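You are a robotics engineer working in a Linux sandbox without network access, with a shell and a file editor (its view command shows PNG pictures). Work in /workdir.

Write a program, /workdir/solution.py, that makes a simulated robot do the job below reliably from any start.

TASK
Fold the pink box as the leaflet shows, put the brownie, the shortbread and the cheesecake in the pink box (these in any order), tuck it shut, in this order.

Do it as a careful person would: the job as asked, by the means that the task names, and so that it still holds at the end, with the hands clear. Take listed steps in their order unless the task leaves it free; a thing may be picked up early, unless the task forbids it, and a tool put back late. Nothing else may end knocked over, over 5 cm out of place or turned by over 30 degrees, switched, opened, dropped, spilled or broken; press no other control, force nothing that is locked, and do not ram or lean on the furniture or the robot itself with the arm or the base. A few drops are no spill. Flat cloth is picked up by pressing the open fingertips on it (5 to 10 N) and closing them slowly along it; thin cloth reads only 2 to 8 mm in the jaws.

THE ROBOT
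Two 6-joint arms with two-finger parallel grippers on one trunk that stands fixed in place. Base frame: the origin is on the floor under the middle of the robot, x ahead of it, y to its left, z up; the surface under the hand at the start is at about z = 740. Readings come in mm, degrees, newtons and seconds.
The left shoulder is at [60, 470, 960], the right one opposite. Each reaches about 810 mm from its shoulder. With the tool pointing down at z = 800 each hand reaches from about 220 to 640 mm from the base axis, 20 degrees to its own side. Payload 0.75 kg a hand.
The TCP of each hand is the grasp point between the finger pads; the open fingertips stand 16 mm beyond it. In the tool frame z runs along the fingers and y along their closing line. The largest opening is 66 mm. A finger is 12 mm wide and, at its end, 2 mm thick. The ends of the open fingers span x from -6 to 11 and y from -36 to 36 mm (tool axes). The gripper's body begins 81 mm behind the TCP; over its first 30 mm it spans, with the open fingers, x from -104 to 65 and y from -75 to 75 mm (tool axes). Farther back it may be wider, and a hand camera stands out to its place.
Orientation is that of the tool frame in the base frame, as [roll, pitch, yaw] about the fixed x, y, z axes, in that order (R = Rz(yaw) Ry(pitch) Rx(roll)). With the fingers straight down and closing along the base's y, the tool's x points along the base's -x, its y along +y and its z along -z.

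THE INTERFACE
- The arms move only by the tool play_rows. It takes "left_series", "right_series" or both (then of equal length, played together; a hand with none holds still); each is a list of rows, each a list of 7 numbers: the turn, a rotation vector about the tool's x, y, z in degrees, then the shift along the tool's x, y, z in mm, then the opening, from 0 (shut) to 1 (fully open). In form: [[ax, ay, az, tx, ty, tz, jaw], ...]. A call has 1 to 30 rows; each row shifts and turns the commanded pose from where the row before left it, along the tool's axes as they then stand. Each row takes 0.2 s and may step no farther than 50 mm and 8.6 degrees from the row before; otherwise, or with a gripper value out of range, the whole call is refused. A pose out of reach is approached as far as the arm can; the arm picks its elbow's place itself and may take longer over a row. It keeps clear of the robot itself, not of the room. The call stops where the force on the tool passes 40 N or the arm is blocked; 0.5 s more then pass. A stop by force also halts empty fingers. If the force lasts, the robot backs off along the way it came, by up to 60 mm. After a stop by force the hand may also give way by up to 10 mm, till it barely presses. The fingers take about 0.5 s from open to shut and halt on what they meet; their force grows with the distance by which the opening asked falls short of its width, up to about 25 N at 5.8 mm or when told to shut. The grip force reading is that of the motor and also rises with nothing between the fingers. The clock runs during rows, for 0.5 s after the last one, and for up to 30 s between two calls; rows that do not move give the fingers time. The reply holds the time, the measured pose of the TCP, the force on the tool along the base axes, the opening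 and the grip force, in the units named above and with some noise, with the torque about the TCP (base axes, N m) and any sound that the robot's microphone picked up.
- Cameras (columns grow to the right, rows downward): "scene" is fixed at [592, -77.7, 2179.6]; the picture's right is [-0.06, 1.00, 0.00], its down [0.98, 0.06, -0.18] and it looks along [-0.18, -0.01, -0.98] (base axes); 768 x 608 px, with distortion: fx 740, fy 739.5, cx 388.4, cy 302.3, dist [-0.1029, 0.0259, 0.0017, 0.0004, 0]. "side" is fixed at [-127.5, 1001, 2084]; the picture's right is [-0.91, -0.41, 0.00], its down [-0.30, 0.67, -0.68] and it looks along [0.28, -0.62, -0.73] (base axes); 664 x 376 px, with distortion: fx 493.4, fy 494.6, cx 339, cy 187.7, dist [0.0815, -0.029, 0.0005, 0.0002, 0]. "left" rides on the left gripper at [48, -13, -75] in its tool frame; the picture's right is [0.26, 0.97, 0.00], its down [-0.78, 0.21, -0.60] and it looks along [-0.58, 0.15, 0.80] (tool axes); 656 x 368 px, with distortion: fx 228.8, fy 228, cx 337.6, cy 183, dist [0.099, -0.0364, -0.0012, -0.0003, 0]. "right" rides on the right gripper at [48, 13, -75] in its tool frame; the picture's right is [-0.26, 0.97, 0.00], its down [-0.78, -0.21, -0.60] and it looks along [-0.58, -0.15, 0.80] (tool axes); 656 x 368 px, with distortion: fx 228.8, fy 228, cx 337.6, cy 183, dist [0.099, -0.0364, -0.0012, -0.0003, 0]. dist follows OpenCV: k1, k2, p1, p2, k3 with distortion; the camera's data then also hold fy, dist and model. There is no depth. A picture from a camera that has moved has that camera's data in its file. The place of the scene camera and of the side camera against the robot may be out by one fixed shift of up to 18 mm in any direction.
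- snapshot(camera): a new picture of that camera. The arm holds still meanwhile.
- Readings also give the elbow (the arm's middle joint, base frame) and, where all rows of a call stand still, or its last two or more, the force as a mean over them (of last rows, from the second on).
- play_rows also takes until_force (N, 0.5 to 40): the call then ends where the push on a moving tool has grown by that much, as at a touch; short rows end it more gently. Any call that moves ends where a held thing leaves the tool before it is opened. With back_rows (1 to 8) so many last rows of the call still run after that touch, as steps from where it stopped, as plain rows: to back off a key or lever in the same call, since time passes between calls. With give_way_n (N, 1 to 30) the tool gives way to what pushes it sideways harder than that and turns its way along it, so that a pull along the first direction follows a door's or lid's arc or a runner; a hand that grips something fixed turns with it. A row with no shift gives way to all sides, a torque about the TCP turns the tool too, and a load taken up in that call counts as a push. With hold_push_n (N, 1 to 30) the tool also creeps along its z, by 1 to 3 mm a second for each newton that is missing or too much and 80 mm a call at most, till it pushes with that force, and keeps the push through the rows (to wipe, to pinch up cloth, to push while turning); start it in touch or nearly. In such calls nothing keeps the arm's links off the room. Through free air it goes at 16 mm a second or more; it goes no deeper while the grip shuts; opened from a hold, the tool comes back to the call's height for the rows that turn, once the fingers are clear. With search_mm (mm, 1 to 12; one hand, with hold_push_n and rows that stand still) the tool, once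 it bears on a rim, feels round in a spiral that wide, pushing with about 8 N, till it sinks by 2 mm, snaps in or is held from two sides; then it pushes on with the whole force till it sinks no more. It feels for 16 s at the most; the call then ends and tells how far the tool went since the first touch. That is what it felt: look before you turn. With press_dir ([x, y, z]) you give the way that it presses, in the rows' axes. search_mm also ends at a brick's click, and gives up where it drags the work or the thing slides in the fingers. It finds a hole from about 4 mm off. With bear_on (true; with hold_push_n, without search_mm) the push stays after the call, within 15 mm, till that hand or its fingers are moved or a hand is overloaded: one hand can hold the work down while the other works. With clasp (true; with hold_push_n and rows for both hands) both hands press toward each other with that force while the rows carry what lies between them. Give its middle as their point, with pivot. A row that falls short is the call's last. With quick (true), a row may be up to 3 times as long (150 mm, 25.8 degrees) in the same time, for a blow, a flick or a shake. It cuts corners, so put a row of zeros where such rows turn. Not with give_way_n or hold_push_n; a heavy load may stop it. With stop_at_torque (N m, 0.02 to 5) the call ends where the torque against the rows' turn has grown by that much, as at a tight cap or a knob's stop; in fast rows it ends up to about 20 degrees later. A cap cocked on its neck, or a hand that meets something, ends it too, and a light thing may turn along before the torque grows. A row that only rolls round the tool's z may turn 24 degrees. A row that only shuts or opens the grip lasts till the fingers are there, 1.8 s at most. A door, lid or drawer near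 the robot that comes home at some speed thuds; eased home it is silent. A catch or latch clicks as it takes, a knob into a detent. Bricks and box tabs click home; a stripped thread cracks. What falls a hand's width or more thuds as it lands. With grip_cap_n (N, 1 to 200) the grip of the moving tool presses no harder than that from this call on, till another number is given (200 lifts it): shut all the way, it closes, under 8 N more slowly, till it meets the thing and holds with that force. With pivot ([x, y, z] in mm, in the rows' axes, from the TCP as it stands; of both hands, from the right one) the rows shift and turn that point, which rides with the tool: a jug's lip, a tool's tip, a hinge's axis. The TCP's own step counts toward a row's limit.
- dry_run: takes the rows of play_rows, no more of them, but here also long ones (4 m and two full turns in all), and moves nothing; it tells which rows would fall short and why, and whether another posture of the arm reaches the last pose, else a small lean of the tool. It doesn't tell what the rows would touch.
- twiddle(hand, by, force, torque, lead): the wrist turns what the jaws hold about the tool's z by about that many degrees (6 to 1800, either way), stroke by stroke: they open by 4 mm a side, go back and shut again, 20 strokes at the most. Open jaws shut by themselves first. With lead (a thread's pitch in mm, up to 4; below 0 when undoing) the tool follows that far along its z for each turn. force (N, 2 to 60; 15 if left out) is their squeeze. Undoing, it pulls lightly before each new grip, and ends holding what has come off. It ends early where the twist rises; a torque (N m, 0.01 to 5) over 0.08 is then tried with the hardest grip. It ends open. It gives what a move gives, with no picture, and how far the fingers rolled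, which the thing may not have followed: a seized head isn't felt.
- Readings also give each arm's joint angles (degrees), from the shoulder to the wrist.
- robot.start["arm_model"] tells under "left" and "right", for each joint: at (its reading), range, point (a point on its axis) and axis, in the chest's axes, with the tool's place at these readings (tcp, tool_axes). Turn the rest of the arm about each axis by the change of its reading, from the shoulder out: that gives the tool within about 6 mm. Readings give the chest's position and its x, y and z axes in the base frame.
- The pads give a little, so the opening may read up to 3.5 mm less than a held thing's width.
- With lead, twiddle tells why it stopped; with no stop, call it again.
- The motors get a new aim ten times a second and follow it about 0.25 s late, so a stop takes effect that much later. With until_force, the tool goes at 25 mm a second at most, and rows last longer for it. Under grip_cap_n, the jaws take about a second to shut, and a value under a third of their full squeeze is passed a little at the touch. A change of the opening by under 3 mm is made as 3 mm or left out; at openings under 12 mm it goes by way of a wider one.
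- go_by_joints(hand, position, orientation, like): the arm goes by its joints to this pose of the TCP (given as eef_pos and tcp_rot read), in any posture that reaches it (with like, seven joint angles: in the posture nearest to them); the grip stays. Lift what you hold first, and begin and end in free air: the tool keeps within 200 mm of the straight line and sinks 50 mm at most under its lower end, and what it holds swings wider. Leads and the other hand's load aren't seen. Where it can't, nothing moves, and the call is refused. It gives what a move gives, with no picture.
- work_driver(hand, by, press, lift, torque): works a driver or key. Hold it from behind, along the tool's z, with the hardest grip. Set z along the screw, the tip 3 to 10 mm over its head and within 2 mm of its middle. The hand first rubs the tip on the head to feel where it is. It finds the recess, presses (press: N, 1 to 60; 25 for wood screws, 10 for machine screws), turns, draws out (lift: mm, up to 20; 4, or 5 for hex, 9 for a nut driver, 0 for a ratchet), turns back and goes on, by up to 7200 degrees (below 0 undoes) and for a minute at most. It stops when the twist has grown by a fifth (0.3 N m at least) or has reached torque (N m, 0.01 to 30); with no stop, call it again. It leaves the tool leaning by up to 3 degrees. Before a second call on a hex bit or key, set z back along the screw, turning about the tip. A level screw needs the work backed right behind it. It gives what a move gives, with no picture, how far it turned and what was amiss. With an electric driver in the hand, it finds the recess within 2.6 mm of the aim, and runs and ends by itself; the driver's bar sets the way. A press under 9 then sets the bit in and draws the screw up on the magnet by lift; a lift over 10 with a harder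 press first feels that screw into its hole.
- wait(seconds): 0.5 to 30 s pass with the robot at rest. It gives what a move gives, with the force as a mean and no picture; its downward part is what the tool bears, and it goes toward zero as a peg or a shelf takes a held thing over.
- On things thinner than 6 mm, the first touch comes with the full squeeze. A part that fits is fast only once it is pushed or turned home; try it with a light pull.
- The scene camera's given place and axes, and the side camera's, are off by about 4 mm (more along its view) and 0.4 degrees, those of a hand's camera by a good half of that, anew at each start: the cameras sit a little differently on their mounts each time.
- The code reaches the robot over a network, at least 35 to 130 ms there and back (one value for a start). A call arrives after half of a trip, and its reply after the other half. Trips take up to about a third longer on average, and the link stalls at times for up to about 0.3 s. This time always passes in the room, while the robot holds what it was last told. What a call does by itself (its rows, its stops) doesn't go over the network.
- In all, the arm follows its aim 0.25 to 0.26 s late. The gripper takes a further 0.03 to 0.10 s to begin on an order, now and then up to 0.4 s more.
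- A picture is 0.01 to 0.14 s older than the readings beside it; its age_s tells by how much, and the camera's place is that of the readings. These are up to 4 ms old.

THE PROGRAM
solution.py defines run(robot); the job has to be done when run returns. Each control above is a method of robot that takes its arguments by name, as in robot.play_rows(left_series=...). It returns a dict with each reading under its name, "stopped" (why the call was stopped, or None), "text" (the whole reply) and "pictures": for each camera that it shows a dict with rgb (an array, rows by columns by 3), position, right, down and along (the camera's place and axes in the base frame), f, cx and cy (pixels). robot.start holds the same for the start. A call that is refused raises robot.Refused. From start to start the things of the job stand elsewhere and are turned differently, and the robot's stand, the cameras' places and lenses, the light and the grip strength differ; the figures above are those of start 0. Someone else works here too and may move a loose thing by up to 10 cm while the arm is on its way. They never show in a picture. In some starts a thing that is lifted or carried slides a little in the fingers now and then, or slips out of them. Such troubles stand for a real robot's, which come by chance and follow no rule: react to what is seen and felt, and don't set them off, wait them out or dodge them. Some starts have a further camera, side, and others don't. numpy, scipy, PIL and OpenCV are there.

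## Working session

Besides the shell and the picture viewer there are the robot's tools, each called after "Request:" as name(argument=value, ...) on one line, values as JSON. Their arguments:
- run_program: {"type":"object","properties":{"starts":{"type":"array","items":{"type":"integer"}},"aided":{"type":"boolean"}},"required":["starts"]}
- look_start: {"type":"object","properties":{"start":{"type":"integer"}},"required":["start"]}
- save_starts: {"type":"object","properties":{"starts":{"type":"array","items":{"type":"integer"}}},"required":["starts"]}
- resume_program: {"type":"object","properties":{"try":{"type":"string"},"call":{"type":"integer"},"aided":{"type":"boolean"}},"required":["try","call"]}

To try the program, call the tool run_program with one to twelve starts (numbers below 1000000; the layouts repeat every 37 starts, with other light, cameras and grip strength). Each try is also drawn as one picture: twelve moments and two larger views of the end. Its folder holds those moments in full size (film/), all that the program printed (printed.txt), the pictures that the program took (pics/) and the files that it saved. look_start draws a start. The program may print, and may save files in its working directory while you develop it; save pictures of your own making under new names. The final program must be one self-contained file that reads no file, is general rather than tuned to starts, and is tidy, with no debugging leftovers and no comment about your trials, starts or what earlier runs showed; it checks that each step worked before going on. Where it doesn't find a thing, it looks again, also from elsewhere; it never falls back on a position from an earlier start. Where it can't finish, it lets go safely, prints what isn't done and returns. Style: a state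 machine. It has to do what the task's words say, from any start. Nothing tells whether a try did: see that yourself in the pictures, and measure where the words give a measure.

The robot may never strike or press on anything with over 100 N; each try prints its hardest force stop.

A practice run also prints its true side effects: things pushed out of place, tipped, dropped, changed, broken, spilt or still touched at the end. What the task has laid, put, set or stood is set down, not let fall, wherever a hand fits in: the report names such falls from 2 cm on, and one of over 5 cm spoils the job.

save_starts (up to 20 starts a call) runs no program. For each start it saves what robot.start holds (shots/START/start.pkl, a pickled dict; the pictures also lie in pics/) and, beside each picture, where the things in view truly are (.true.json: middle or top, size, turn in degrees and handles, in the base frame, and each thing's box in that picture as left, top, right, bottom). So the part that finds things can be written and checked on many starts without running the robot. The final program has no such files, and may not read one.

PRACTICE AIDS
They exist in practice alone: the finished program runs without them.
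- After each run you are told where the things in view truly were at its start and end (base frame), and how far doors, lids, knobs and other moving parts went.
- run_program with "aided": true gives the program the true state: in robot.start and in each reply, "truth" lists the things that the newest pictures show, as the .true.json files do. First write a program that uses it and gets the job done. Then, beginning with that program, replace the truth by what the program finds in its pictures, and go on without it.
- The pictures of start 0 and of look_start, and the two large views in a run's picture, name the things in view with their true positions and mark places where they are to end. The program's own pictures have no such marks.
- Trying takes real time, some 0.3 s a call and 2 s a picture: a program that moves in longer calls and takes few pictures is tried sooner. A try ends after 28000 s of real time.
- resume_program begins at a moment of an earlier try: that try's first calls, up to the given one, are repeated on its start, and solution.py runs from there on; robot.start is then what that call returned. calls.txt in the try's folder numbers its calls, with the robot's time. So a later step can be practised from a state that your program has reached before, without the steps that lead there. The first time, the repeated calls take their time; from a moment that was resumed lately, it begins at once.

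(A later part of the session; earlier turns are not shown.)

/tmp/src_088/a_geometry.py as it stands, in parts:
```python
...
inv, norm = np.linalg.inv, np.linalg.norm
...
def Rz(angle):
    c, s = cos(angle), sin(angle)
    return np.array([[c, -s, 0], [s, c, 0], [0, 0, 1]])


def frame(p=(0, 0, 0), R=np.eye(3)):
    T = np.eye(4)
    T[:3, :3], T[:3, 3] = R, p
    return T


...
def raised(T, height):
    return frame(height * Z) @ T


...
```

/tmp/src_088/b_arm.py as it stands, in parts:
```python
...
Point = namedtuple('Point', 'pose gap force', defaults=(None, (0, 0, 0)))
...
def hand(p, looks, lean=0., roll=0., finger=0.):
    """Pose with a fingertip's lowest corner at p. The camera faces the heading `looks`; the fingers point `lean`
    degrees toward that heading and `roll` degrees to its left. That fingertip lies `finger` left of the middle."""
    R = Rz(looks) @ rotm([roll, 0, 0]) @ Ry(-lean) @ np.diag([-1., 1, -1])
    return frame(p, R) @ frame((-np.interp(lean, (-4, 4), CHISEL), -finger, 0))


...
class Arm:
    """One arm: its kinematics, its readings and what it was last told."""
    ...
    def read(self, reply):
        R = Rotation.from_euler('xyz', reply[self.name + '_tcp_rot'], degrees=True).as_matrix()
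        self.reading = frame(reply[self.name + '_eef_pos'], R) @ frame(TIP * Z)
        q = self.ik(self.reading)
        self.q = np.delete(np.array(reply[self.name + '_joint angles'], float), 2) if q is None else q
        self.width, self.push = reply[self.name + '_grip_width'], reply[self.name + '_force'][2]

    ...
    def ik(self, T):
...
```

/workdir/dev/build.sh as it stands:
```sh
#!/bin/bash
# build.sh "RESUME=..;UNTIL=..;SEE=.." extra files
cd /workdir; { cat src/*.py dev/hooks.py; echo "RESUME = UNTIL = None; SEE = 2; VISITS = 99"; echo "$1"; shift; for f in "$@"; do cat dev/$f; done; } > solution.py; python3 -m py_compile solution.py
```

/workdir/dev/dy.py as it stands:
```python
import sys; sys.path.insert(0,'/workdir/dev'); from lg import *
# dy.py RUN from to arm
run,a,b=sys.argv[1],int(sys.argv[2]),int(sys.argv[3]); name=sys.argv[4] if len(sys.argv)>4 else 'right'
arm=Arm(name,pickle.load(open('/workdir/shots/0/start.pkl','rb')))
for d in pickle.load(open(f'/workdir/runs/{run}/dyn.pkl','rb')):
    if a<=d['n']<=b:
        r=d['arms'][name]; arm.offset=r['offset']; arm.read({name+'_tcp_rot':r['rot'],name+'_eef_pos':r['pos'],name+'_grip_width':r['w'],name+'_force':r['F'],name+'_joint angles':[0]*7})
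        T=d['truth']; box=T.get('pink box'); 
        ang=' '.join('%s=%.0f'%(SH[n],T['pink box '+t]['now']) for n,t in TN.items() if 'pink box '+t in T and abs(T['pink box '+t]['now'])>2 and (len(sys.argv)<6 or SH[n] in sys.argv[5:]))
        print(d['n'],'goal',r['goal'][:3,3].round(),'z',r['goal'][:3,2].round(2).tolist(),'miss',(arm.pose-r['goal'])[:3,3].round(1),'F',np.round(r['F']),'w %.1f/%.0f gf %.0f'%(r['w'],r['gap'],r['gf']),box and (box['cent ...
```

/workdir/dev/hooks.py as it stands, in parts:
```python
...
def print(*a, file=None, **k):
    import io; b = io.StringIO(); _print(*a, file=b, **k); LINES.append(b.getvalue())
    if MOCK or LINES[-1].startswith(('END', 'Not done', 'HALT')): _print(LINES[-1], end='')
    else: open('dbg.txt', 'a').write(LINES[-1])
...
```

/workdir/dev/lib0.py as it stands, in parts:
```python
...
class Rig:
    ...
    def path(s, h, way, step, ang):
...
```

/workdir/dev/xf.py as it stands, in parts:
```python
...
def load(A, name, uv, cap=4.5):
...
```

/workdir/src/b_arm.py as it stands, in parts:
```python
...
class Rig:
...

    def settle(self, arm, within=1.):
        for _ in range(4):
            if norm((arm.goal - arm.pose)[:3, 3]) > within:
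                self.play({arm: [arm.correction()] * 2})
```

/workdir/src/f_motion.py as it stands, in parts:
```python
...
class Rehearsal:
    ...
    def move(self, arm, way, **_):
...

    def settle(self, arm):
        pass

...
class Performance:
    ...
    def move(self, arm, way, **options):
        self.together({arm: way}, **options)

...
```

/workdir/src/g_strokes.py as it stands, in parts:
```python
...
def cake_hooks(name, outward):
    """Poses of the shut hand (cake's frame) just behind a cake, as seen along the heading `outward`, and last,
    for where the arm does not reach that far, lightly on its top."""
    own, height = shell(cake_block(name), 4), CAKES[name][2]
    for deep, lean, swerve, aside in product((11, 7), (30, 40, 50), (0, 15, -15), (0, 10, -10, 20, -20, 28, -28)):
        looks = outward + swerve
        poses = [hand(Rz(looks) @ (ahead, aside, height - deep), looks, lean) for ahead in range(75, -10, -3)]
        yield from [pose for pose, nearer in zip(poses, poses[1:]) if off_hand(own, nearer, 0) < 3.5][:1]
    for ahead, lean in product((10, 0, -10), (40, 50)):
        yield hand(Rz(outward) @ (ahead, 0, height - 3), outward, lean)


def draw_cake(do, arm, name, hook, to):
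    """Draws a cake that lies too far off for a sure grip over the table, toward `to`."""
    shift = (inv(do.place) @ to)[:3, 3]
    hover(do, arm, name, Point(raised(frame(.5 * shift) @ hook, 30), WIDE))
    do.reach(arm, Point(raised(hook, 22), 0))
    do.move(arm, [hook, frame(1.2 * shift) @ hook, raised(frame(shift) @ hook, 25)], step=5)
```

```bash
cd /workdir; cat runs/093_start89/dbg.txt | cut -c1-200; python3 dev/dy.py 093_start89 186 204 left | cut -c1-130
```

```text
    cake cheesecake [663.0, 97.0, 751.0] 0 err [-0.3  0.6  0. ]
  > 185 356s draw_cake left cheesecake [613. 125.  94.] margin 14
    sees 191 cheesecake True 1.77 true [ 0.3 -0.6 -0.5]
    cake cheesecake [663.0, 97.0, 751.0] 0 err [ 0.8 -0.6  0. ]
    cake cheesecake [663.0, 97.0, 751.0] 0 err [-0.2 -0.6  0. ]
  > 205 389s draw_cake left cheesecake [613. 124.  94.] margin 13
    sees 211 cheesecake True 1.77 true [ 0.2  0.6 -0.5]
    cake cheesecake [663.0, 97.0, 751.0] 0 err [-0.  -0.8  0. ]
    cake cheesecake [663.0, 97.0, 751.0] 0 err [-1.   0.2  0. ]
  > 225 422s draw_cake left cheesecake [612. 124.  94.] margin 14
    sees 231 cheesecake True 1.76 true [ 1.  -0.2 -0.5]
    cake cheesecake [663.0, 97.0, 751.0] 0 err [0.1 0.1 0. ]
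    cake cheesecake [663.0, 97.0, 751.0] 0 err [-0.9  0.1  0. ]
  > 245 455s draw_cake left cheesecake [613. 124.  94.] margin 14
    sees 251 cheesecake True 1.77 true [ 0.9 -0.1 -0.5]
    cake cheesecake [663.0, 97.0, 751.0] 0 err [ 0.2 -0.1  0. ]
    cake cheesecake [663.0, 97.0, 751.0] 0 err [-0.8 -0.1  0. ]
  > 265 488s draw_cake left cheesecake [613. 124.  94.] margin 14
    sees 271 cheesecake True 1.76 true [ 0.8  0.1 -0.5]
    cake cheesecake [663.0, 97.0, 751.0] 0 err [ 0.4 -0.3  0. ]
    cake cheesecake [663.0, 97.0, 751.0] 0 err [-1.6  0.7  0. ]
  > 285 522s draw_cake left cheesecake [612. 125.  94.] margin 4
    sees 290 cheesecake True 1.78 true [ 1.6 -0.7 -0.5]
    cake cheesecake [663.0, 97.0, 751.0] 0 err [-0.5 -0.5  0. ]
    cake cheesecake [663.0, 97.0, 751.0] 0 err [-1.5  0.5  0. ]
  > 304 554s draw_cake left cheesecake [612. 125.  94.] margin 15
    sees 310 cheesecake True 1.76 true [ 1.5 -0.5 -0.5]
    cake cheesecake [663.0, 97.0, 751.0] 0 err [-0.4  0.4  0. ]
186 goal [645. 105. 797.] z [0.55, -0.34, -0.77] miss [ 5.8  8.  -3. ] F [ 8. -6. -4.] w 65.6/66 gf 0 ([431.0, -188.0, 741.0], -17
187 goal [645. 105. 797.] z [0.55, -0.34, -0.77] miss [ 4.4  7.6 -1.7] F [ 8. -5. -2.] w 65.6/66 gf 0 ([431.0, -188.0, 741.0], -17
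188 goal [645. 105. 797.] z [0.55, -0.34, -0.77] miss [ 4.6  6.4 -0.4] F [ 9. -5. -3.] w 65.6/66 gf 0 ([431.0, -188.0, 741.0], -17
189 goal [645. 105. 797.] z [0.55, -0.34, -0.77] miss [ 3.4  4.6 -0.3] F [ 7. -5. -3.] w 65.6/66 gf 0 ([431.0, -188.0, 741.0], -17
190 goal [645. 105. 797.] z [0.55, -0.34, -0.77] miss [2.5 3.5 0.4] F [ 8. -5. -3.] w 65.6/66 gf 0 ([431.0, -188.0, 741.0], -178.0
192 goal [671.  89. 789.] z [0.55, -0.34, -0.77] miss [7.3 2.1 7.9] F [-10.   7.   2.] w 0.0/0 gf 21 ([431.0, -188.0, 741.0], -178
193 goal [671.  89. 789.] z [0.55, -0.34, -0.77] miss [5.1 2.  3.3] F [11. -7. -2.] w 0.0/0 gf 21 ([431.0, -188.0, 741.0], -178.0,
194 goal [671.  89. 789.] z [0.55, -0.34, -0.77] miss [4.8 1.1 2.4] F [11. -7. -4.] w 0.0/0 gf 21 ([431.0, -188.0, 741.0], -178.0,
195 goal [671.  89. 789.] z [0.55, -0.34, -0.77] miss [ 3.3 -0.4  3.9] F [12. -8. -2.] w 0.0/0 gf 21 ([431.0, -188.0, 741.0], -178
196 goal [671.  89. 789.] z [0.55, -0.34, -0.77] miss [1.1 1.6 1.3] F [ 5. -3. -3.] w 0.0/0 gf 21 ([431.0, -188.0, 741.0], -178.0,
197 goal [620. 121. 792.] z [0.55, -0.34, -0.77] miss [-5.1  3.6  5.4] F [-1. -1. -3.] w 0.0/0 gf 21 ([431.0, -188.0, 741.0], -178
198 goal [565. 170. 946.] z [0.1, -0.06, -0.99] miss [ 7.8 -3.7  8.2] F [ 5. -4.  1.] w 66.0/66 gf 0 ([431.0, -188.0, 741.0], -178
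200 goal [598. 149. 918.] z [0.26, -0.16, -0.95] miss [ 3.7  0.8 -0. ] F [12. -7.  2.] w 66.0/66 gf 0 ([431.0, -188.0, 741.0], -17
202 goal [596. 150. 918.] z [0.26, -0.16, -0.95] miss [2.9 1.5 0.5] F [12. -7.  2.] w 66.0/66 gf 0 ([431.0, -188.0, 741.0], -178.0
204 goal [639. 123. 825.] z [0.38, -0.24, -0.89] miss [2.9 1.9 6.7] F [-5.  4.  0.] w 66.0/66 gf 0 ([431.0, -188.0, 741.0], -178.0
```

```bash
cd /workdir; python3 - <<'EOF'
import sys; sys.path.insert(0,'dev'); from ed import *
sub(G,"(ahead, 0, height - 3)","(ahead, 0, height - 7)")
sub(G,"product((10, 0, -10), (40, 50)):\n        yield hand(Rz(outward) @ (ahead, 0, height - 7), outward, lean)","product((0, -10), (40, 45)):\n        yield hand(Rz(outward) @ (ahead, 0, height - 7), outward, lean)")
sub(G,"""    do.move(arm, [hook, frame(1.2 * shift) @ hook, raised(frame(shift) @ hook, 25)], step=5)""","""    do.move(arm, [hook], step=5, rest=3)
    do.move(arm, [frame(1.2 * shift) @ hook], step=3)
    do.move(arm, [raised(frame(shift) @ hook, 25)], step=5)""")
EOF
dev/build.sh "SEE=2;RESUME='091_start89/ck_181.pkl';UNTIL='lay the blank straight';VISITS=15"; echo ok
```

```text
ok
```

Request:
resume_program(try="091_start89", call=181, aided=true)

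```text
start 89: the program ran to its end; ended at 484 s after 82 calls; force stops 0; side effects: none; picture: runs/094_start89/film.png
truly, at the start (base frame, mm): pink box middle [431.0, -188.0, 741.0], turned -178.0 degrees; brownie middle [577.0, 93.0, 751.0], turned -35.0 degrees; pink box inside top [431.0, -190.0, 743.0], turned -178.0 degrees; shortbread middle [484.0, 121.0, 749.0], turned -127.0 degrees; cheesecake middle [659.0, 113.0, 751.0], turned 102.0 degrees; pink box right side middle [314.0, -192.0, 741.0], turned to 0.0 degrees (shut 90.0, open 0.0); pink box front wall middle [427.0, -66.0, 741.0], turned to -0.0 degrees (shut 90.0, open 0.0); pink box right front ear middle [311.0, -69.0, 741.0], turned to -0.0 degrees (shut 90.0, open 0.0); pink box back wall middle [435.0, -310.0, 741.0], turned to -0.0 degrees (shut 90.0, open 0.0); pink box right back ear middle [318.0, -314.0, 741.0], turned to 0.0 degrees (shut 90.0, open 0.0); pink box wall top middle [427.0, -37.0, 741.0], turned to -0.0 degrees (shut 90.0, open 0.0); pink box left side middle [548.0, -185.0, 741.0], turned to 0.0 degrees (shut 90.0, open 0.0); pink box inner wall middle [426.0, -9.0, 741.0], turned to 0.0 degrees (shut 90.0, open 0.0); pink box left front ear middle [544.0, -62.0, 741.0], turned to -0.0 degrees (shut 90.0, open 0.0); pink box left back ear middle [552.0, -306.0, 741.0], turned to 0.0 degrees (shut 90.0, open 0.0); pink box lid middle [439.0, -427.0, 741.0], turned to 0.0 degrees (shut 90.0, open 0.0)
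truly, at the end (base frame, mm): pink box middle [431.0, -188.0, 741.0], turned -178.0 degrees; brownie middle [535.0, 315.0, 751.0], turned -17.0 degrees; pink box inside top [431.0, -190.0, 743.0], turned -178.0 degrees; shortbread middle [476.0, 216.0, 749.0], turned -120.0 degrees; cheesecake middle [645.0, 99.0, 751.0], turned 111.0 degrees; pink box left front ear middle [544.0, -62.0, 741.0], turned to -0.0 degrees (shut 90.0, open 0.0); pink box inner wall middle [426.0, -9.0, 741.0], turned to 0.0 degrees (shut 90.0, open 0.0); pink box right lid wing middle [332.0, -434.0, 741.0], turned to 0.0 degrees (shut 90.0, open 0.0); pink box wall top middle [427.0, -37.0, 741.0], turned to -0.0 degrees (shut 90.0, open 0.0); pink box front wall middle [427.0, -66.0, 741.0], turned to -0.0 degrees (shut 90.0, open 0.0); pink box lid middle [439.0, -427.0, 741.0], turned to 0.0 degrees (shut 90.0, open 0.0); pink box lid flap middle [442.0, -540.0, 741.0], turned to 0.0 degrees (shut 90.0, open 0.0); pink box right back ear middle [318.0, -314.0, 741.0], turned to 0.0 degrees (shut 90.0, open 0.0); pink box back wall middle [435.0, -310.0, 741.0], turned to -0.0 degrees (shut 90.0, open 0.0); pink box left side middle [548.0, -185.0, 741.0], turned to 0.0 degrees (shut 90.0, open 0.0); pink box left lid wing middle [546.0, -427.0, 741.0], turned to 0.0 degrees (shut 90.0, open 0.0)
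truly, parts that move: pink box right side turns from 90 (shut) to 0 (open) degrees: 0 at the start, 0 to 0 on the way, 0 at the end; pink box front wall turns from 90 (shut) to 0 (open) degrees: -0 at the start, -0 to -0 on the way, -0 at the end; pink box right front ear turns from 90 (shut) to 0 (open) degrees: -0 at the start, -0 to -0 on the way, -0 at the end; pink box back wall turns from 90 (shut) to 0 (open) degrees: -0 at the start, -0 to -0 on the way, -0 at the end; pink box right back ear turns from 90 (shut) to 0 (open) degrees: 0 at the start, 0 to 0 on the way, 0 at the end; pink box wall top turns from 90 (shut) to 0 (open) degrees: -0 at the start, -0 to -0 on the way, -0 at the end; pink box left side turns from 90 (shut) to 0 (open) degrees: 0 at the start, 0 to 0 on the way, 0 at the end; pink box inner wall turns from 90 (shut) to 0 (open) degrees: 0 at the start, 0 to 0 on the way, 0 at the end
HALT call 263
END set the cakes aside troubles 1 visits 1 1 16 calls 263 sim 484 real 65 cpu 16
```

```bash
cd /workdir; cat runs/094_start89/dbg.txt | cut -c1-200; python3 dev/dy.py 094_start89 194 202 left | cut -c1-130
```

```text
    cake cheesecake [663.0, 97.0, 751.0] 0 err [-0.3  0.6  0. ]
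  > 185 356s draw_cake left cheesecake [613. 125.  94.] margin 12
    sees 191 cheesecake True 1.74 true [ 0.3 -0.6 -0.5]
    cake cheesecake [658.0, 101.0, 751.0] 0 err [ 3.8 -2.6 -1. ]
    cake cheesecake [658.0, 101.0, 751.0] 0 err [-0.2 -0.6 -1. ]
  > 211 397s draw_cake left cheesecake [608. 128.  94.] margin 18
    sees 217 cheesecake True 1.73 true [ 0.2  0.6 -0.5]
    cake cheesecake [652.0, 106.0, 751.0] 0 err [ 0.9 -1.8 -1. ]
    cake cheesecake [652.0, 106.0, 751.0] 0 err [ 1.9 -2.8 -1. ]
  > 233 435s draw_cake left cheesecake [604. 130.  94.] margin 5
    sees 239 cheesecake True 1.18 true [ 6.1 -4.2 -0.5]
    cake cheesecake [645.0, 99.0, 751.0] 0 err [ 1.  -1.1 -1. ]
    cake cheesecake [645.0, 99.0, 751.0] 0 err [ 3.  -2.1 -1. ]
  > 255 470s move_cake left cheesecake 66.0 [380. 230. 106.] margin 9
    sees 261 cheesecake False 1.71 true [-3.   2.1 -0.5]
Trouble (set the cakes aside): the cheesecake is no longer there
194 goal [671.  89. 785.] z [0.55, -0.34, -0.77] miss [ 6.3 -0.3  7.1] F [ 7. -5. -2.] w 0.0/0 gf 21 ([431.0, -188.0, 741.0], -178
195 goal [671.  89. 785.] z [0.55, -0.34, -0.77] miss [ 4.5 -0.5  3.6] F [11. -7. -2.] w 0.0/0 gf 21 ([431.0, -188.0, 741.0], -178
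196 goal [671.  89. 785.] z [0.55, -0.34, -0.77] miss [ 2.3  1.  -0.1] F [12. -7. -4.] w 0.0/0 gf 21 ([431.0, -188.0, 741.0], -178
197 goal [671.  89. 763.] z [0.55, -0.34, -0.77] miss [ 4.  -1.6 11.1] F [-8.  4.  3.] w 0.0/0 gf 21 ([431.0, -188.0, 741.0], -178
198 goal [610. 127. 763.] z [0.55, -0.34, -0.77] miss [-5.1  5.5  6.4] F [ 7. -4. -4.] w 0.0/0 gf 21 ([431.0, -188.0, 741.0], -178
199 goal [620. 121. 788.] z [0.55, -0.34, -0.77] miss [-4.7  4.6  4.6] F [-0. -0. -3.] w 0.0/0 gf 21 ([431.0, -188.0, 741.0], -178
200 goal [565. 170. 946.] z [0.1, -0.06, -0.99] miss [ 7.7 -1.3  8.8] F [-5.  2. -3.] w 66.0/66 gf 0 ([431.0, -188.0, 741.0], -178
202 goal [587. 156. 953.] z [0.2, -0.12, -0.97] miss [10.3 -2.6  5.8] F [ 2. -2.  3.] w 66.0/66 gf 0 ([431.0, -188.0, 741.0], -178
```

```bash
cd /workdir; python3 - <<'EOF'
import sys; sys.path.insert(0,'dev'); from ed import *
sub(G,"(ahead, 0, height - 7)","(ahead, 0, height - 1)")
sub(G,"""    do.move(arm, [hook], step=5, rest=3)
    do.move(arm, [frame(1.2 * shift) @ hook], step=3)
""","""    do.move(arm, [hook], step=5, rest=1)
    do.settle(arm, within=2)
    do.move(arm, [Point(frame(share * shift) @ hook, 0, -4 * Z) for share in (0, 1.2)], step=3)
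""")
sub(F,"    def settle(self, arm):\n        pass","    def settle(self, arm, within=1.):\n        pass")
EOF
dev/build.sh "SEE=2;RESUME='091_start89/ck_181.pkl';UNTIL='lay the blank straight';VISITS=15"; echo ok
```

```text
ok
```

Request:
resume_program(try="091_start89", call=181, aided=true)

```text
start 89: the program ran to its end; ended at 514 s after 92 calls; force stops 0; side effects: none; picture: runs/095_start89/film.png
truly, at the start (base frame, mm): pink box middle [431.0, -188.0, 741.0], turned -178.0 degrees; brownie middle [577.0, 93.0, 751.0], turned -35.0 degrees; pink box inside top [431.0, -190.0, 743.0], turned -178.0 degrees; shortbread middle [484.0, 121.0, 749.0], turned -127.0 degrees; cheesecake middle [659.0, 113.0, 751.0], turned 102.0 degrees; pink box right side middle [314.0, -192.0, 741.0], turned to 0.0 degrees (shut 90.0, open 0.0); pink box front wall middle [427.0, -66.0, 741.0], turned to -0.0 degrees (shut 90.0, open 0.0); pink box right front ear middle [311.0, -69.0, 741.0], turned to -0.0 degrees (shut 90.0, open 0.0); pink box back wall middle [435.0, -310.0, 741.0], turned to -0.0 degrees (shut 90.0, open 0.0); pink box right back ear middle [318.0, -314.0, 741.0], turned to 0.0 degrees (shut 90.0, open 0.0); pink box wall top middle [427.0, -37.0, 741.0], turned to -0.0 degrees (shut 90.0, open 0.0); pink box left side middle [548.0, -185.0, 741.0], turned to 0.0 degrees (shut 90.0, open 0.0); pink box inner wall middle [426.0, -9.0, 741.0], turned to 0.0 degrees (shut 90.0, open 0.0); pink box left front ear middle [544.0, -62.0, 741.0], turned to -0.0 degrees (shut 90.0, open 0.0); pink box left back ear middle [552.0, -306.0, 741.0], turned to 0.0 degrees (shut 90.0, open 0.0); pink box lid middle [439.0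, -427.0, 741.0], turned to 0.0 degrees (shut 90.0, open 0.0)
truly, at the end (base frame, mm): pink box middle [431.0, -188.0, 741.0], turned -178.0 degrees; brownie middle [535.0, 315.0, 751.0], turned -17.0 degrees; pink box inside top [431.0, -190.0, 743.0], turned -178.0 degrees; shortbread middle [476.0, 216.0, 749.0], turned -120.0 degrees; cheesecake middle [360.0, 249.0, 750.0], turned 106.0 degrees; pink box right lid wing middle [332.0, -434.0, 741.0], turned to 0.0 degrees (shut 90.0, open 0.0); pink box lid middle [439.0, -427.0, 741.0], turned to 0.0 degrees (shut 90.0, open 0.0); pink box lid flap middle [442.0, -540.0, 741.0], turned to 0.0 degrees (shut 90.0, open 0.0); pink box right back ear middle [318.0, -314.0, 741.0], turned to 0.0 degrees (shut 90.0, open 0.0); pink box inner wall middle [426.0, -9.0, 741.0], turned to 0.0 degrees (shut 90.0, open 0.0); pink box back wall middle [435.0, -310.0, 741.0], turned to -0.0 degrees (shut 90.0, open 0.0); pink box wall top middle [427.0, -37.0, 741.0], turned to -0.0 degrees (shut 90.0, open 0.0); pink box front wall middle [427.0, -66.0, 741.0], turned to -0.0 degrees (shut 90.0, open 0.0); pink box left lid wing middle [546.0, -427.0, 741.0], turned to 0.0 degrees (shut 90.0, open 0.0); pink box right front ear middle [311.0, -69.0, 741.0], turned to -0.0 degrees (shut 90.0, open 0.0); pink box right side middle [314.0, -192.0, 741.0], turned to 0.0 degrees (shut 90.0, open 0.0)
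truly, parts that move: pink box right side turns from 90 (shut) to 0 (open) degrees: 0 at the start, 0 to 0 on the way, 0 at the end; pink box front wall turns from 90 (shut) to 0 (open) degrees: -0 at the start, -0 to -0 on the way, -0 at the end; pink box right front ear turns from 90 (shut) to 0 (open) degrees: -0 at the start, -0 to -0 on the way, -0 at the end; pink box back wall turns from 90 (shut) to 0 (open) degrees: -0 at the start, -0 to -0 on the way, -0 at the end; pink box right back ear turns from 90 (shut) to 0 (open) degrees: 0 at the start, 0 to 0 on the way, 0 at the end; pink box wall top turns from 90 (shut) to 0 (open) degrees: -0 at the start, -0 to -0 on the way, -0 at the end; pink box left side turns from 90 (shut) to 0 (open) degrees: 0 at the start, 0 to 0 on the way, 0 at the end; pink box inner wall turns from 90 (shut) to 0 (open) degrees: 0 at the start, 0 to 0 on the way, 0 at the end
HALT call 273
END set the cakes aside troubles 1 visits 1 1 16 calls 273 sim 514 real 73 cpu 13
```

```bash
cd /workdir; cat runs/095_start89/dbg.txt | cut -c1-200; python3 dev/dy.py 095_start89 194 206 left | cut -c1-130
```

```text
    cake cheesecake [663.0, 97.0, 751.0] 0 err [-0.3  0.6  0. ]
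  > 185 356s draw_cake left cheesecake [613. 125.  94.] margin 15
    sees 191 cheesecake True 1.78 true [ 0.3 -0.6 -0.5]
    cake cheesecake [655.0, 104.0, 751.0] 0 err [ 2.8 -1.6  0. ]
    cake cheesecake [655.0, 104.0, 751.0] 0 err [-0.2 -0.6  0. ]
  > 210 396s draw_cake left cheesecake [605. 130.  94.] margin 5
    sees 216 cheesecake True 1.07 true [ 0.2  0.6 -0.5]
    cake cheesecake [588.0, 136.0, 751.0] 0 err [ 2.9 -0.9 -1. ]
    cake cheesecake [588.0, 136.0, 751.0] 0 err [ 4.9 -1.9 -1. ]
  > 234 434s move_cake left cheesecake 58.0 [380. 230. 104.] margin 5
    sees 240 cheesecake True 1.72 true [-4.9  1.9 -0.5]
    width 0.0 0.0
Trouble (set the cakes aside): the cheesecake slipped out of the fingers
    cake cheesecake [589.0, 139.0, 750.0] 0 err [1.9 0.1 1. ]
  > 252 475s move_cake left cheesecake 58.0 [380. 230. 105.] margin 4
    sees 258 cheesecake True 1.59 true [-1.9 -0.1 -1.5]
    width 35.2 35.2
    cake cheesecake [360.0, 249.0, 750.0] 0 err [2.7 0.6 0. ]
194 goal [671.  89. 791.] z [0.55, -0.34, -0.77] miss [5.8 1.1 5.6] F [ 8. -5. -1.] w 0.0/0 gf 21 ([431.0, -188.0, 741.0], -178.0,
195 goal [671.  89. 791.] z [0.55, -0.34, -0.77] miss [4.  0.5 3.1] F [11. -8. -4.] w 0.0/0 gf 21 ([431.0, -188.0, 741.0], -178.0,
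196 goal [671.  89. 791.] z [0.55, -0.34, -0.77] miss [ 1.8  0.1 -0.3] F [11. -8. -4.] w 0.0/0 gf 21 ([431.0, -188.0, 741.0], -178
197 goal [671.  89. 769.] z [0.55, -0.34, -0.77] miss [ 6.3 -3.3 15.3] F [-1. -0.  2.] w 0.0/0 gf 21 ([431.0, -188.0, 741.0], -178
198 goal [671.  89. 769.] z [0.55, -0.34, -0.77] miss [ 0.8 -0.6  4.3] F [ 1. -1.  3.] w 0.0/0 gf 21 ([431.0, -188.0, 741.0], -178
199 goal [671.  89. 769.] z [0.55, -0.34, -0.77] miss [ 0.5 -0.1  3. ] F [-2.  1.  2.] w 0.0/0 gf 21 ([431.0, -188.0, 741.0], -178
200 goal [671.  89. 769.] z [0.55, -0.34, -0.77] miss [-0.2  0.1 -1.1] F [-9.  6.  2.] w 0.0/0 gf 21 ([431.0, -188.0, 741.0], -178
201 goal [610. 127. 769.] z [0.55, -0.34, -0.77] miss [-15.    7.1 -14. ] F [ 7. -4. -4.] w 0.0/0 gf 21 ([431.0, -188.0, 741.0], -
202 goal [620. 121. 794.] z [0.55, -0.34, -0.77] miss [-8.9  2.7 -7.1] F [-1. -1. -3.] w 0.0/0 gf 22 ([431.0, -188.0, 741.0], -178
203 goal [565. 170. 946.] z [0.1, -0.06, -0.99] miss [ 5.1 -3.5 -5.7] F [-8.  5. -3.] w 66.0/66 gf 0 ([431.0, -188.0, 741.0], -178
205 goal [601. 149. 914.] z [0.21, -0.13, -0.97] miss [  7.4  -3.8 -16.6] F [ 4. -2. -1.] w 66.0/66 gf 0 ([431.0, -188.0, 741.0], 
```

```bash
cd /workdir; cat > /tmp/b.py <<'EOF'
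import sys; sys.path.insert(0,'/workdir/dev'); from lg import *
np.set_printoptions(precision=2,suppress=True)
for side in ('left','right'):
    B=[]
    for f in sorted(glob.glob('/workdir/runs/091*/dyn.pkl')):
        b=np.array([d['arms'][side]['bias'] for d in pickle.load(open(f,'rb'))]); B.append(b)
        print(side,f.split('/')[-2],'med',np.median(b,0),'lo',np.percentile(b,1,axis=0),'hi',np.percentile(b,99,axis=0))
for d in pickle.load(open('/workdir/runs/095_start89/dyn.pkl','rb')):
    if d['n'] in range(194,250,3): print(d['n'],d['arms']['left']['bias'],d['arms']['left']['lead'])
EOF
python3 /tmp/b.py | cut -c1-190; python3 dev/dy.py 095_start89 234 246 left | cut -c1-110
```

```text
left 091_start74 med [-0.05 -0.5   0.57  0.56 -0.37 -0.28] lo [-0.14 -1.3   0.   -0.09 -0.72 -1.12] hi [0.26 0.32 0.8  0.95 0.36 0.01]
left 091_start76 med [ 0.2  -0.65  0.36  0.55 -0.3  -0.2 ] lo [-0.11 -1.07  0.   -0.59 -0.63 -0.62] hi [0.37 0.   0.65 0.67 0.23 1.22]
left 091_start79 med [ 0.01 -0.47  0.21 -0.42 -0.36  0.14] lo [-0.43 -1.04 -0.11 -0.43 -0.65 -1.06] hi [0.26 0.4  0.76 0.9  0.52 0.54]
left 091_start80 med [ 0.   -0.56  0.17  0.2  -0.36 -0.24] lo [-0.21 -1.53 -0.07 -1.05 -0.94 -0.39] hi [0.26 0.   1.12 0.25 0.23 1.14]
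left 091_start81 med [ 0.1  -0.37  0.36  0.28 -0.36 -0.11] lo [-0.25 -1.24 -0.33 -0.95 -0.88 -0.84] hi [0.39 0.35 1.01 0.71 0.19 0.45]
left 091_start82 med [-0.22 -0.33 -0.03 -0.42  0.16  0.37] lo [-0.27 -1.67 -0.43 -0.96 -0.83 -0.57] hi [0.15 0.   1.   0.5  0.37 1.16]
left 091_start83 med [-0.05 -0.78  0.79  1.41 -0.53 -0.45] lo [-0.39 -1.36  0.    0.   -1.01 -0.86] hi [0.25 0.   1.47 1.88 0.57 0.08]
left 091_start84 med [ 0.09 -0.1  -0.05  0.25 -0.07 -0.3 ] lo [-0.85 -1.54 -0.33 -1.57 -0.52 -1.12] hi [0.23 0.3  1.31 0.79 0.58 1.19]
left 091_start85 med [ 0.11 -0.45  0.59  0.18 -0.47 -0.32] lo [-0.47 -1.19  0.   -0.69 -1.14 -1.4 ] hi [0.2  0.17 1.32 0.88 0.   0.52]
left 091_start86 med [ 0.15 -0.55  0.41 -0.27 -0.4   0.36] lo [-0.03 -1.83  0.   -1.02 -1.2  -0.72] hi [0.43 0.   1.98 0.7  0.   1.27]
left 091_start88 med [-0.21 -0.31 -0.31 -0.31  0.01  0.01] lo [-0.44 -0.96 -1.23 -1.87 -0.44 -1.07] hi [0.   0.39 0.39 0.77 0.89 2.01]
left 091_start89 med [-0.58 -0.46  1.44 -2.2  -0.79  1.5 ] lo [-1.26 -2.04  0.   -5.31 -2.27 -0.22] hi [0.04 0.61 3.92 0.   0.   5.01]
right 091_start74 med [ 0.04 -0.09  0.17 -0.27 -0.09  0.16] lo [-0.43 -0.82 -0.45 -1.41 -0.45 -0.7 ] hi [0.44 0.48 0.59 0.64 0.34 0.94]
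right 091_start76 med [-0.12 -0.48  0.59 -0.42 -0.51  0.  ] lo [-0.67 -1.74 -0.38 -1.14 -1.18 -0.61] hi [0.58 0.28 2.2  0.41 0.25 1.38]
right 091_start79 med [-0.34 -0.34 -0.03 -0.4   0.24 -0.07] lo [-0.89 -1.07 -0.67 -2.25 -0.34 -1.94] hi [0.58 0.03 0.82 0.89 0.75 1.41]
right 091_start80 med [ 0.02 -0.24  0.19 -0.07 -0.09  0.04] lo [-0.17 -1.   -0.27 -1.2  -0.52 -0.54] hi [0.82 0.18 0.86 0.84 0.21 1.02]
right 091_start81 med [ 0.13 -0.03 -0.03 -0.56 -0.18  0.42] lo [-0.13 -1.61 -1.56 -2.37 -1.24 -0.85] hi [0.74 1.21 1.69 0.88 0.69 2.88]
right 091_start82 med [-0.17 -0.25 -0.   -0.53  0.11  0.08] lo [-0.97 -1.45 -0.62 -2.01 -0.38 -0.65] hi [0.25 0.62 0.98 0.26 0.45 1.21]
right 091_start83 med [-0.05  0.   -0.35 -0.61  0.09  0.15] lo [-0.51 -0.66 -1.21 -2.45 -0.49 -0.72] hi [1.05 0.69 0.25 0.25 0.76 1.76]
right 091_start84 med [ 0.03 -0.82  0.39  0.    0.03  0.01] lo [-0.39 -2.11 -0.08 -1.58 -0.54 -1.8 ] hi [0.79 0.03 1.27 1.77 0.6  1.24]
right 091_start85 med [-0.28 -0.29  0.15 -0.64 -0.13  0.28] lo [-1.02 -1.32 -0.59 -1.94 -0.55 -0.54] hi [0.08 0.33 1.08 0.18 0.32 1.17]
right 091_start86 med [-0.19 -0.55  1.24 -0.28 -0.84 -0.26] lo [-1.14 -2.6  -0.06 -4.43 -2.81 -2.4 ] hi [0.95 0.42 3.73 1.51 0.2  4.56]
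right 091_start88 med [-0.23 -0.29 -0.18  0.    0.15 -0.14] lo [-0.74 -1.48 -1.34 -1.44 -0.52 -2.67] hi [0.28 0.   0.6  1.98 1.17 1.04]
right 091_start89 med [0. 0. 0. 0. 0. 0.] lo [0. 0. 0. 0. 0. 0.] hi [0. 0. 0. 0. 0. 0.]
194 [-1.13 -2.27  5.55 -2.06 -3.64  1.76] [-0.13 -0.51  0.41  0.17 -0.17 -0.17]
197 [-1.15 -2.81  6.75 -0.86 -4.27  0.56] [-0.06  0.6  -0.48  0.17 -0.2  -0.17]
200 [-1.16 -2.06  6.94 -0.6  -4.2   0.19] [-0.02  0.51 -0.41  0.17  0.17 -0.17]
203 [-1.16 -2.06  6.94 -0.6  -4.2   0.19] [-0.22  0.6  -0.48  0.2   0.2  -0.2 ]
209 [-1.16 -2.06  6.94 -0.6  -4.2   0.19] [ 0.07  0.6   0.34  0.2  -0.2  -0.2 ]
212 [-1.13 -1.98  6.69 -1.2  -3.95  0.79] [ 0.15  0.51 -0.41 -0.17  0.17  0.17]
215 [-1.1  -1.39  5.12 -3.   -2.43  2.59] [ 0.05  0.51 -0.41 -0.17  0.17  0.17]
218 [-1.1  -1.64  5.37 -3.25 -2.68  2.84] [-0.02 -0.51  0.41 -0.17 -0.17  0.17]
221 [-1.1  -2.89  6.64 -4.42 -3.4   4.54] [-0.01 -0.51  0.41 -0.17  0.17  0.17]
224 [-1.1  -2.48  7.07 -5.33 -3.56  5.53] [-0.    0.51  0.41 -0.17 -0.12  0.17]
227 [-1.11 -2.3   7.05 -5.39 -3.55  5.55] [ 0.22 -0.6   0.48 -0.2  -0.2   0.2 ]
233 [-1.11 -2.3   7.05 -5.39 -3.55  5.55] [ 0.22  0.6  -0.48  0.2  -0.2   0.01]
236 [-1.19 -2.55  7.65 -4.79 -4.15  5.3 ] [-0.19 -0.51  0.41  0.17 -0.17 -0.17]
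239 [-1.32 -4.35  9.45 -2.99 -5.35  3.5 ] [-0.13 -0.51  0.41  0.17 -0.17 -0.17]
242 [-1.32 -4.35  9.45 -2.99 -5.35  3.5 ] [-0.13  0.6   0.29  0.2  -0.2  -0.2 ]
245 [-1.32 -4.1   9.2  -2.39 -5.1   2.9 ] [ 0.15  0.51 -0.41  0.17  0.17 -0.17]
248 [-1.36 -2.3   7.4  -0.59 -3.3   1.1 ] [ 0.05  0.51 -0.41  0.17  0.17 -0.17]
235 goal [596. 125. 778.] z [0.08, -0.25, -0.97] miss [ 8.6 14.2 -7.7] F [ 4. -2.  1.] w 58.0/58 gf 0 ([431.0,
236 goal [596. 125. 778.] z [0.08, -0.25, -0.97] miss [  8.4  13.9 -10.4] F [11. -7. -2.] w 58.0/58 gf 0 ([431
237 goal [596. 125. 778.] z [0.08, -0.25, -0.97] miss [ 7.7 11.2 -8.2] F [12. -7. -2.] w 58.0/58 gf 0 ([431.0,
238 goal [596. 125. 778.] z [0.08, -0.25, -0.97] miss [ 8.  10.1 -4.9] F [12. -8. -3.] w 58.0/58 gf 0 ([431.0,
239 goal [596. 125. 778.] z [0.08, -0.25, -0.97] miss [ 7.7  9.7 -0.7] F [12. -7. -2.] w 58.0/58 gf 0 ([431.0,
241 goal [596. 125. 744.] z [0.08, -0.25, -0.97] miss [ 8.9  7.1 14.1] F [-8.  6.  8.] w 58.2/58 gf 1 ([431.0,
242 goal [596. 125. 744.] z [0.08, -0.25, -0.97] miss [ 5.7 -1.6 11.7] F [ 1. -2.  6.] w 0.0/0 gf 0 ([431.0, -
243 goal [381. 226. 774.] z [0.06, -0.25, -0.97] miss [-14.5  21.8   4.7] F [ 4. -2. -2.] w 0.0/0 gf 0 ([431.0
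244 goal [381. 226. 772.] z [0.06, -0.25, -0.97] miss [-15.   22.5   5.8] F [ 1. -0.  2.] w 0.0/0 gf 0 ([431.0
245 goal [381. 226. 772.] z [0.06, -0.25, -0.97] miss [-15.9  21.3   5.3] F [-3.  2.  2.] w 0.0/0 gf 0 ([431.0
246 goal [381. 226. 772.] z [0.06, -0.25, -0.97] miss [-16.5  19.8   3.4] F [-3.  1.  1.] w 0.0/0 gf 0 ([431.0
```

```bash
cd /workdir; cat > /tmp/b2.py <<'EOF'
import sys; sys.path.insert(0,'/workdir/dev'); from lg import *
np.set_printoptions(precision=1,suppress=True)
S=pickle.load(open('/workdir/shots/0/start.pkl','rb')); out=[]
for f in sorted(glob.glob('/workdir/runs/091*/dyn.pkl')):
    if 'start89' in f: continue
    D=pickle.load(open(f,'rb'))
    for name in ('left','right'):
        arm=Arm(name,S); run=0
        def miss(r):
            arm.offset=r['offset']; arm.read({name+'_tcp_rot':r['rot'],name+'_eef_pos':r['pos'],name+'_grip_width':r['w'],name+'_force':r['F'],name+'_joint angles':[0]*7}); return (arm.pose-r['goal'])[:3,3], arm.ik(r['goal'])-arm.offset-arm.q
        for i in range(1,len(D)-1):
            a,b,c=(D[j]['arms'][name] for j in (i-1,i,i+1))
            if not np.allclose(a['bias'],b['bias']):
                run+=1
                if run==1: first=miss(a)[0]
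                if np.allclose(b['bias'],c['bias']) or not np.allclose(b['goal'],c['goal']):
                    m,dq=miss(b); out.append((norm(m),run,norm(first),f.split('/')[-2],name,D[i]['n'],m,dq,b['bias'],b['goal'][:3,3])); run=0
M=np.array([o[:3] for o in out]); print(len(M),'final pct',np.percentile(M[:,0],[50,75,90,95,99]),'first',np.percentile(M[:,2],[50,75,90,99]),'runs',np.bincount(np.int32(M[:,1])))
for o in sorted(out,key=lambda o:-o[0])[:25]: print(*o[3:6],o[1],'%.0f>%.0f'%(o[2],o[0]),*o[6:9],o[9].round())
EOF
python3 /tmp/b2.py
```

```text
784 final pct [0.9 1.4 2.1 2.7 4.2] first [ 3.5  4.9  6.6 10.8] runs [  0  89 170 143 382]
091_start88 left 105 4 12>7 [ 2.4 -3.4  5.9] [-0.1  0.3  0.4 -0.2  0.3 -0.1] [-0.2 -0.9  0.3 -0.5 -0.3  0.1] [602. 145. 778.]
091_start86 right 649 4 16>6 [ 2.5  3.5 -4.1] [-0.1 -1.1  1.3  0.2  0.3 -0.1] [ 0.3 -1.8  3.4 -0.1 -3.1  0.2] [418. -30. 800.]
091_start86 right 740 4 9>5 [ 1.1 -4.9 -0.8] [ 0.1 -0.2  0.1  1.6 -0.4 -3.1] [-0.4 -0.5  1.4 -2.1 -1.2  2.5] [ 405. -276.  759.]
091_start76 right 1084 4 5>5 [-2.5  3.7  2.3] [-0.4  0.2  0.  -0.2  0.1  0.1] [ 0.4 -0.1  1.   0.3 -1.  -0.4] [372. -45. 793.]
091_start80 left 85 4 1>5 [ 1.8 -0.6  4.5] [-0.   0.2  0.5  0.3 -0.3 -0.4] [ 0.  -1.3  0.5 -1.  -0.6  0.3] [633.  75. 789.]
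091_start86 right 1068 4 5>5 [-2.2  3.2  2.9] [-0.4  0.2  0.1 -0.1 -0.1 -0.1] [ 1.  -0.4  2.4  0.5 -1.6 -0.6] [367. -47. 793.]
091_start80 left 941 4 6>5 [ 1.3 -0.9  4.3] [-0.   0.2  0.5  0.  -0.4  0.1] [-0.  -1.   0.1 -0.6 -0.3  0.3] [544. 209. 778.]
091_start85 left 112 4 5>4 [-0.   1.6 -4.1] [ 0.  -0.2 -0.4  0.1  0.5  0.1] [ 0.1 -1.2  1.3  0.2 -1.1 -0.3] [ 407. -111.  760.]
091_start84 right 895 4 4>4 [-0.6 -0.6 -4. ] [-0.  -0.2 -0.3  0.1  0.4  0.1] [ 0.  -1.3  0.5 -0.   0.2  0.1] [ 459. -115.  805.]
091_start86 right 663 4 12>4 [-3.5  0.6 -1.8] [-0.2 -0.1 -0.4  0.   0.2  0. ] [-1.1 -0.1  1.3 -0.7 -1.2 -0.9] [ 365. -385.  762.]
091_start76 right 380 4 6>4 [-1.9 -0.3 -3. ] [-0.1 -0.3 -0.  -0.  -0.2  0. ] [-0.2 -1.7  2.2 -0.3 -1.2 -0.2] [490. -94. 803.]
091_start88 left 992 4 5>4 [ 1.5 -1.   3.1] [-0.   0.3 -0.   0.1  0.2 -0. ] [-0.3  0.2 -1.2 -0.6  0.9  0.1] [545. 213. 778.]
091_start80 right 403 4 3>3 [ 0.7 -1.4 -3.1] [ 0.  -0.  -0.5  0.3  0.5 -0. ] [ 0.  -1.   0.9 -0.  -0.5  0. ] [470. -67. 804.]
091_start84 left 126 4 8>3 [-0.6  1.7 -2.9] [ 0.1 -0.1 -0.2 -0.4  0.   0.3] [ 0.2 -0.9  0.5  0.8 -0.4 -0.7] [343. -96. 760.]
091_start83 left 85 4 3>3 [-0.7  0.7 -3.3] [ 0.1 -0.4  0.2 -0.1 -0.3  0.3] [-0.3 -1.1  1.4  0.  -1.  -0. ] [657. 271. 787.]
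091_start79 right 723 4 6>3 [-1.4 -2.  -2.4] [ 0.1 -0.3  0.1 -0.1 -0.6  0.1] [-0.3 -0.9 -0.   0.3  0.3 -0.6] [383. -61. 800.]
091_start86 left 984 4 8>3 [ 2.2 -2.3  1.4] [-0.1 -0.   0.3  0.   0.3 -0.1] [ 0.  -1.3  0.7 -0.9 -0.2  0.5] [523. 213. 778.]
091_start86 right 1063 4 7>3 [ 1.4 -3.  -0.3] [ 0.3 -0.   0.1  0.3 -0.5  0. ] [ 1.7 -1.   2.1  0.6 -1.4 -1.2] [367. -48. 795.]
091_start86 right 491 4 6>3 [-1.3  0.1 -3. ] [-0.1 -0.1 -0.4 -0.7  0.3  0.9] [-0.  -1.1  1.7  1.5 -0.2 -2.4] [468.  26. 810.]
091_start88 right 1134 4 4>3 [ 2.1 -2.4 -0.3] [ 0.3  0.  -0.1  0.  -0.   0.2] [ 0.1 -0.5  0.1  0.6  0.6 -1. ] [373. -49. 795.]
091_start79 right 1031 4 4>3 [ 2.3 -2.  -0.9] [ 0.3 -0.1 -0.   0.2  0.1 -0.5] [ 0.3 -0.7  0.6  0.2  0.1 -0. ] [371. -52. 795.]
091_start86 right 848 4 8>3 [-2.7 -1.2 -1.2] [ 0.   0.1 -0.5 -0.2  0.1  0.5] [-0.8 -0.6  1.7 -0.1 -1.  -1.5] [ 326. -265.  796.]
091_start84 right 433 4 6>3 [-0.6  1.8  2.4] [-0.  -0.2  0.8 -0.4 -0.6 -0.1] [ 0.  -1.5  0.6  0.2 -0.3 -0. ] [479. -88. 804.]
091_start83 right 1098 4 4>3 [ 2.7 -1.5 -0.3] [ 0.3 -0.1  0.1  0.2  0.1  0. ] [ 0.8  0.1  0.  -0.1 -0.  -0.2] [371. -49. 795.]
091_start74 left 975 4 6>3 [-1.2  0.8 -2.8] [ 0.  -0.2 -0.1 -0.2 -0.   0.4] [ 0.3 -0.6  0.5  0.4 -0.5 -0.4] [365.  -5. 774.]
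```

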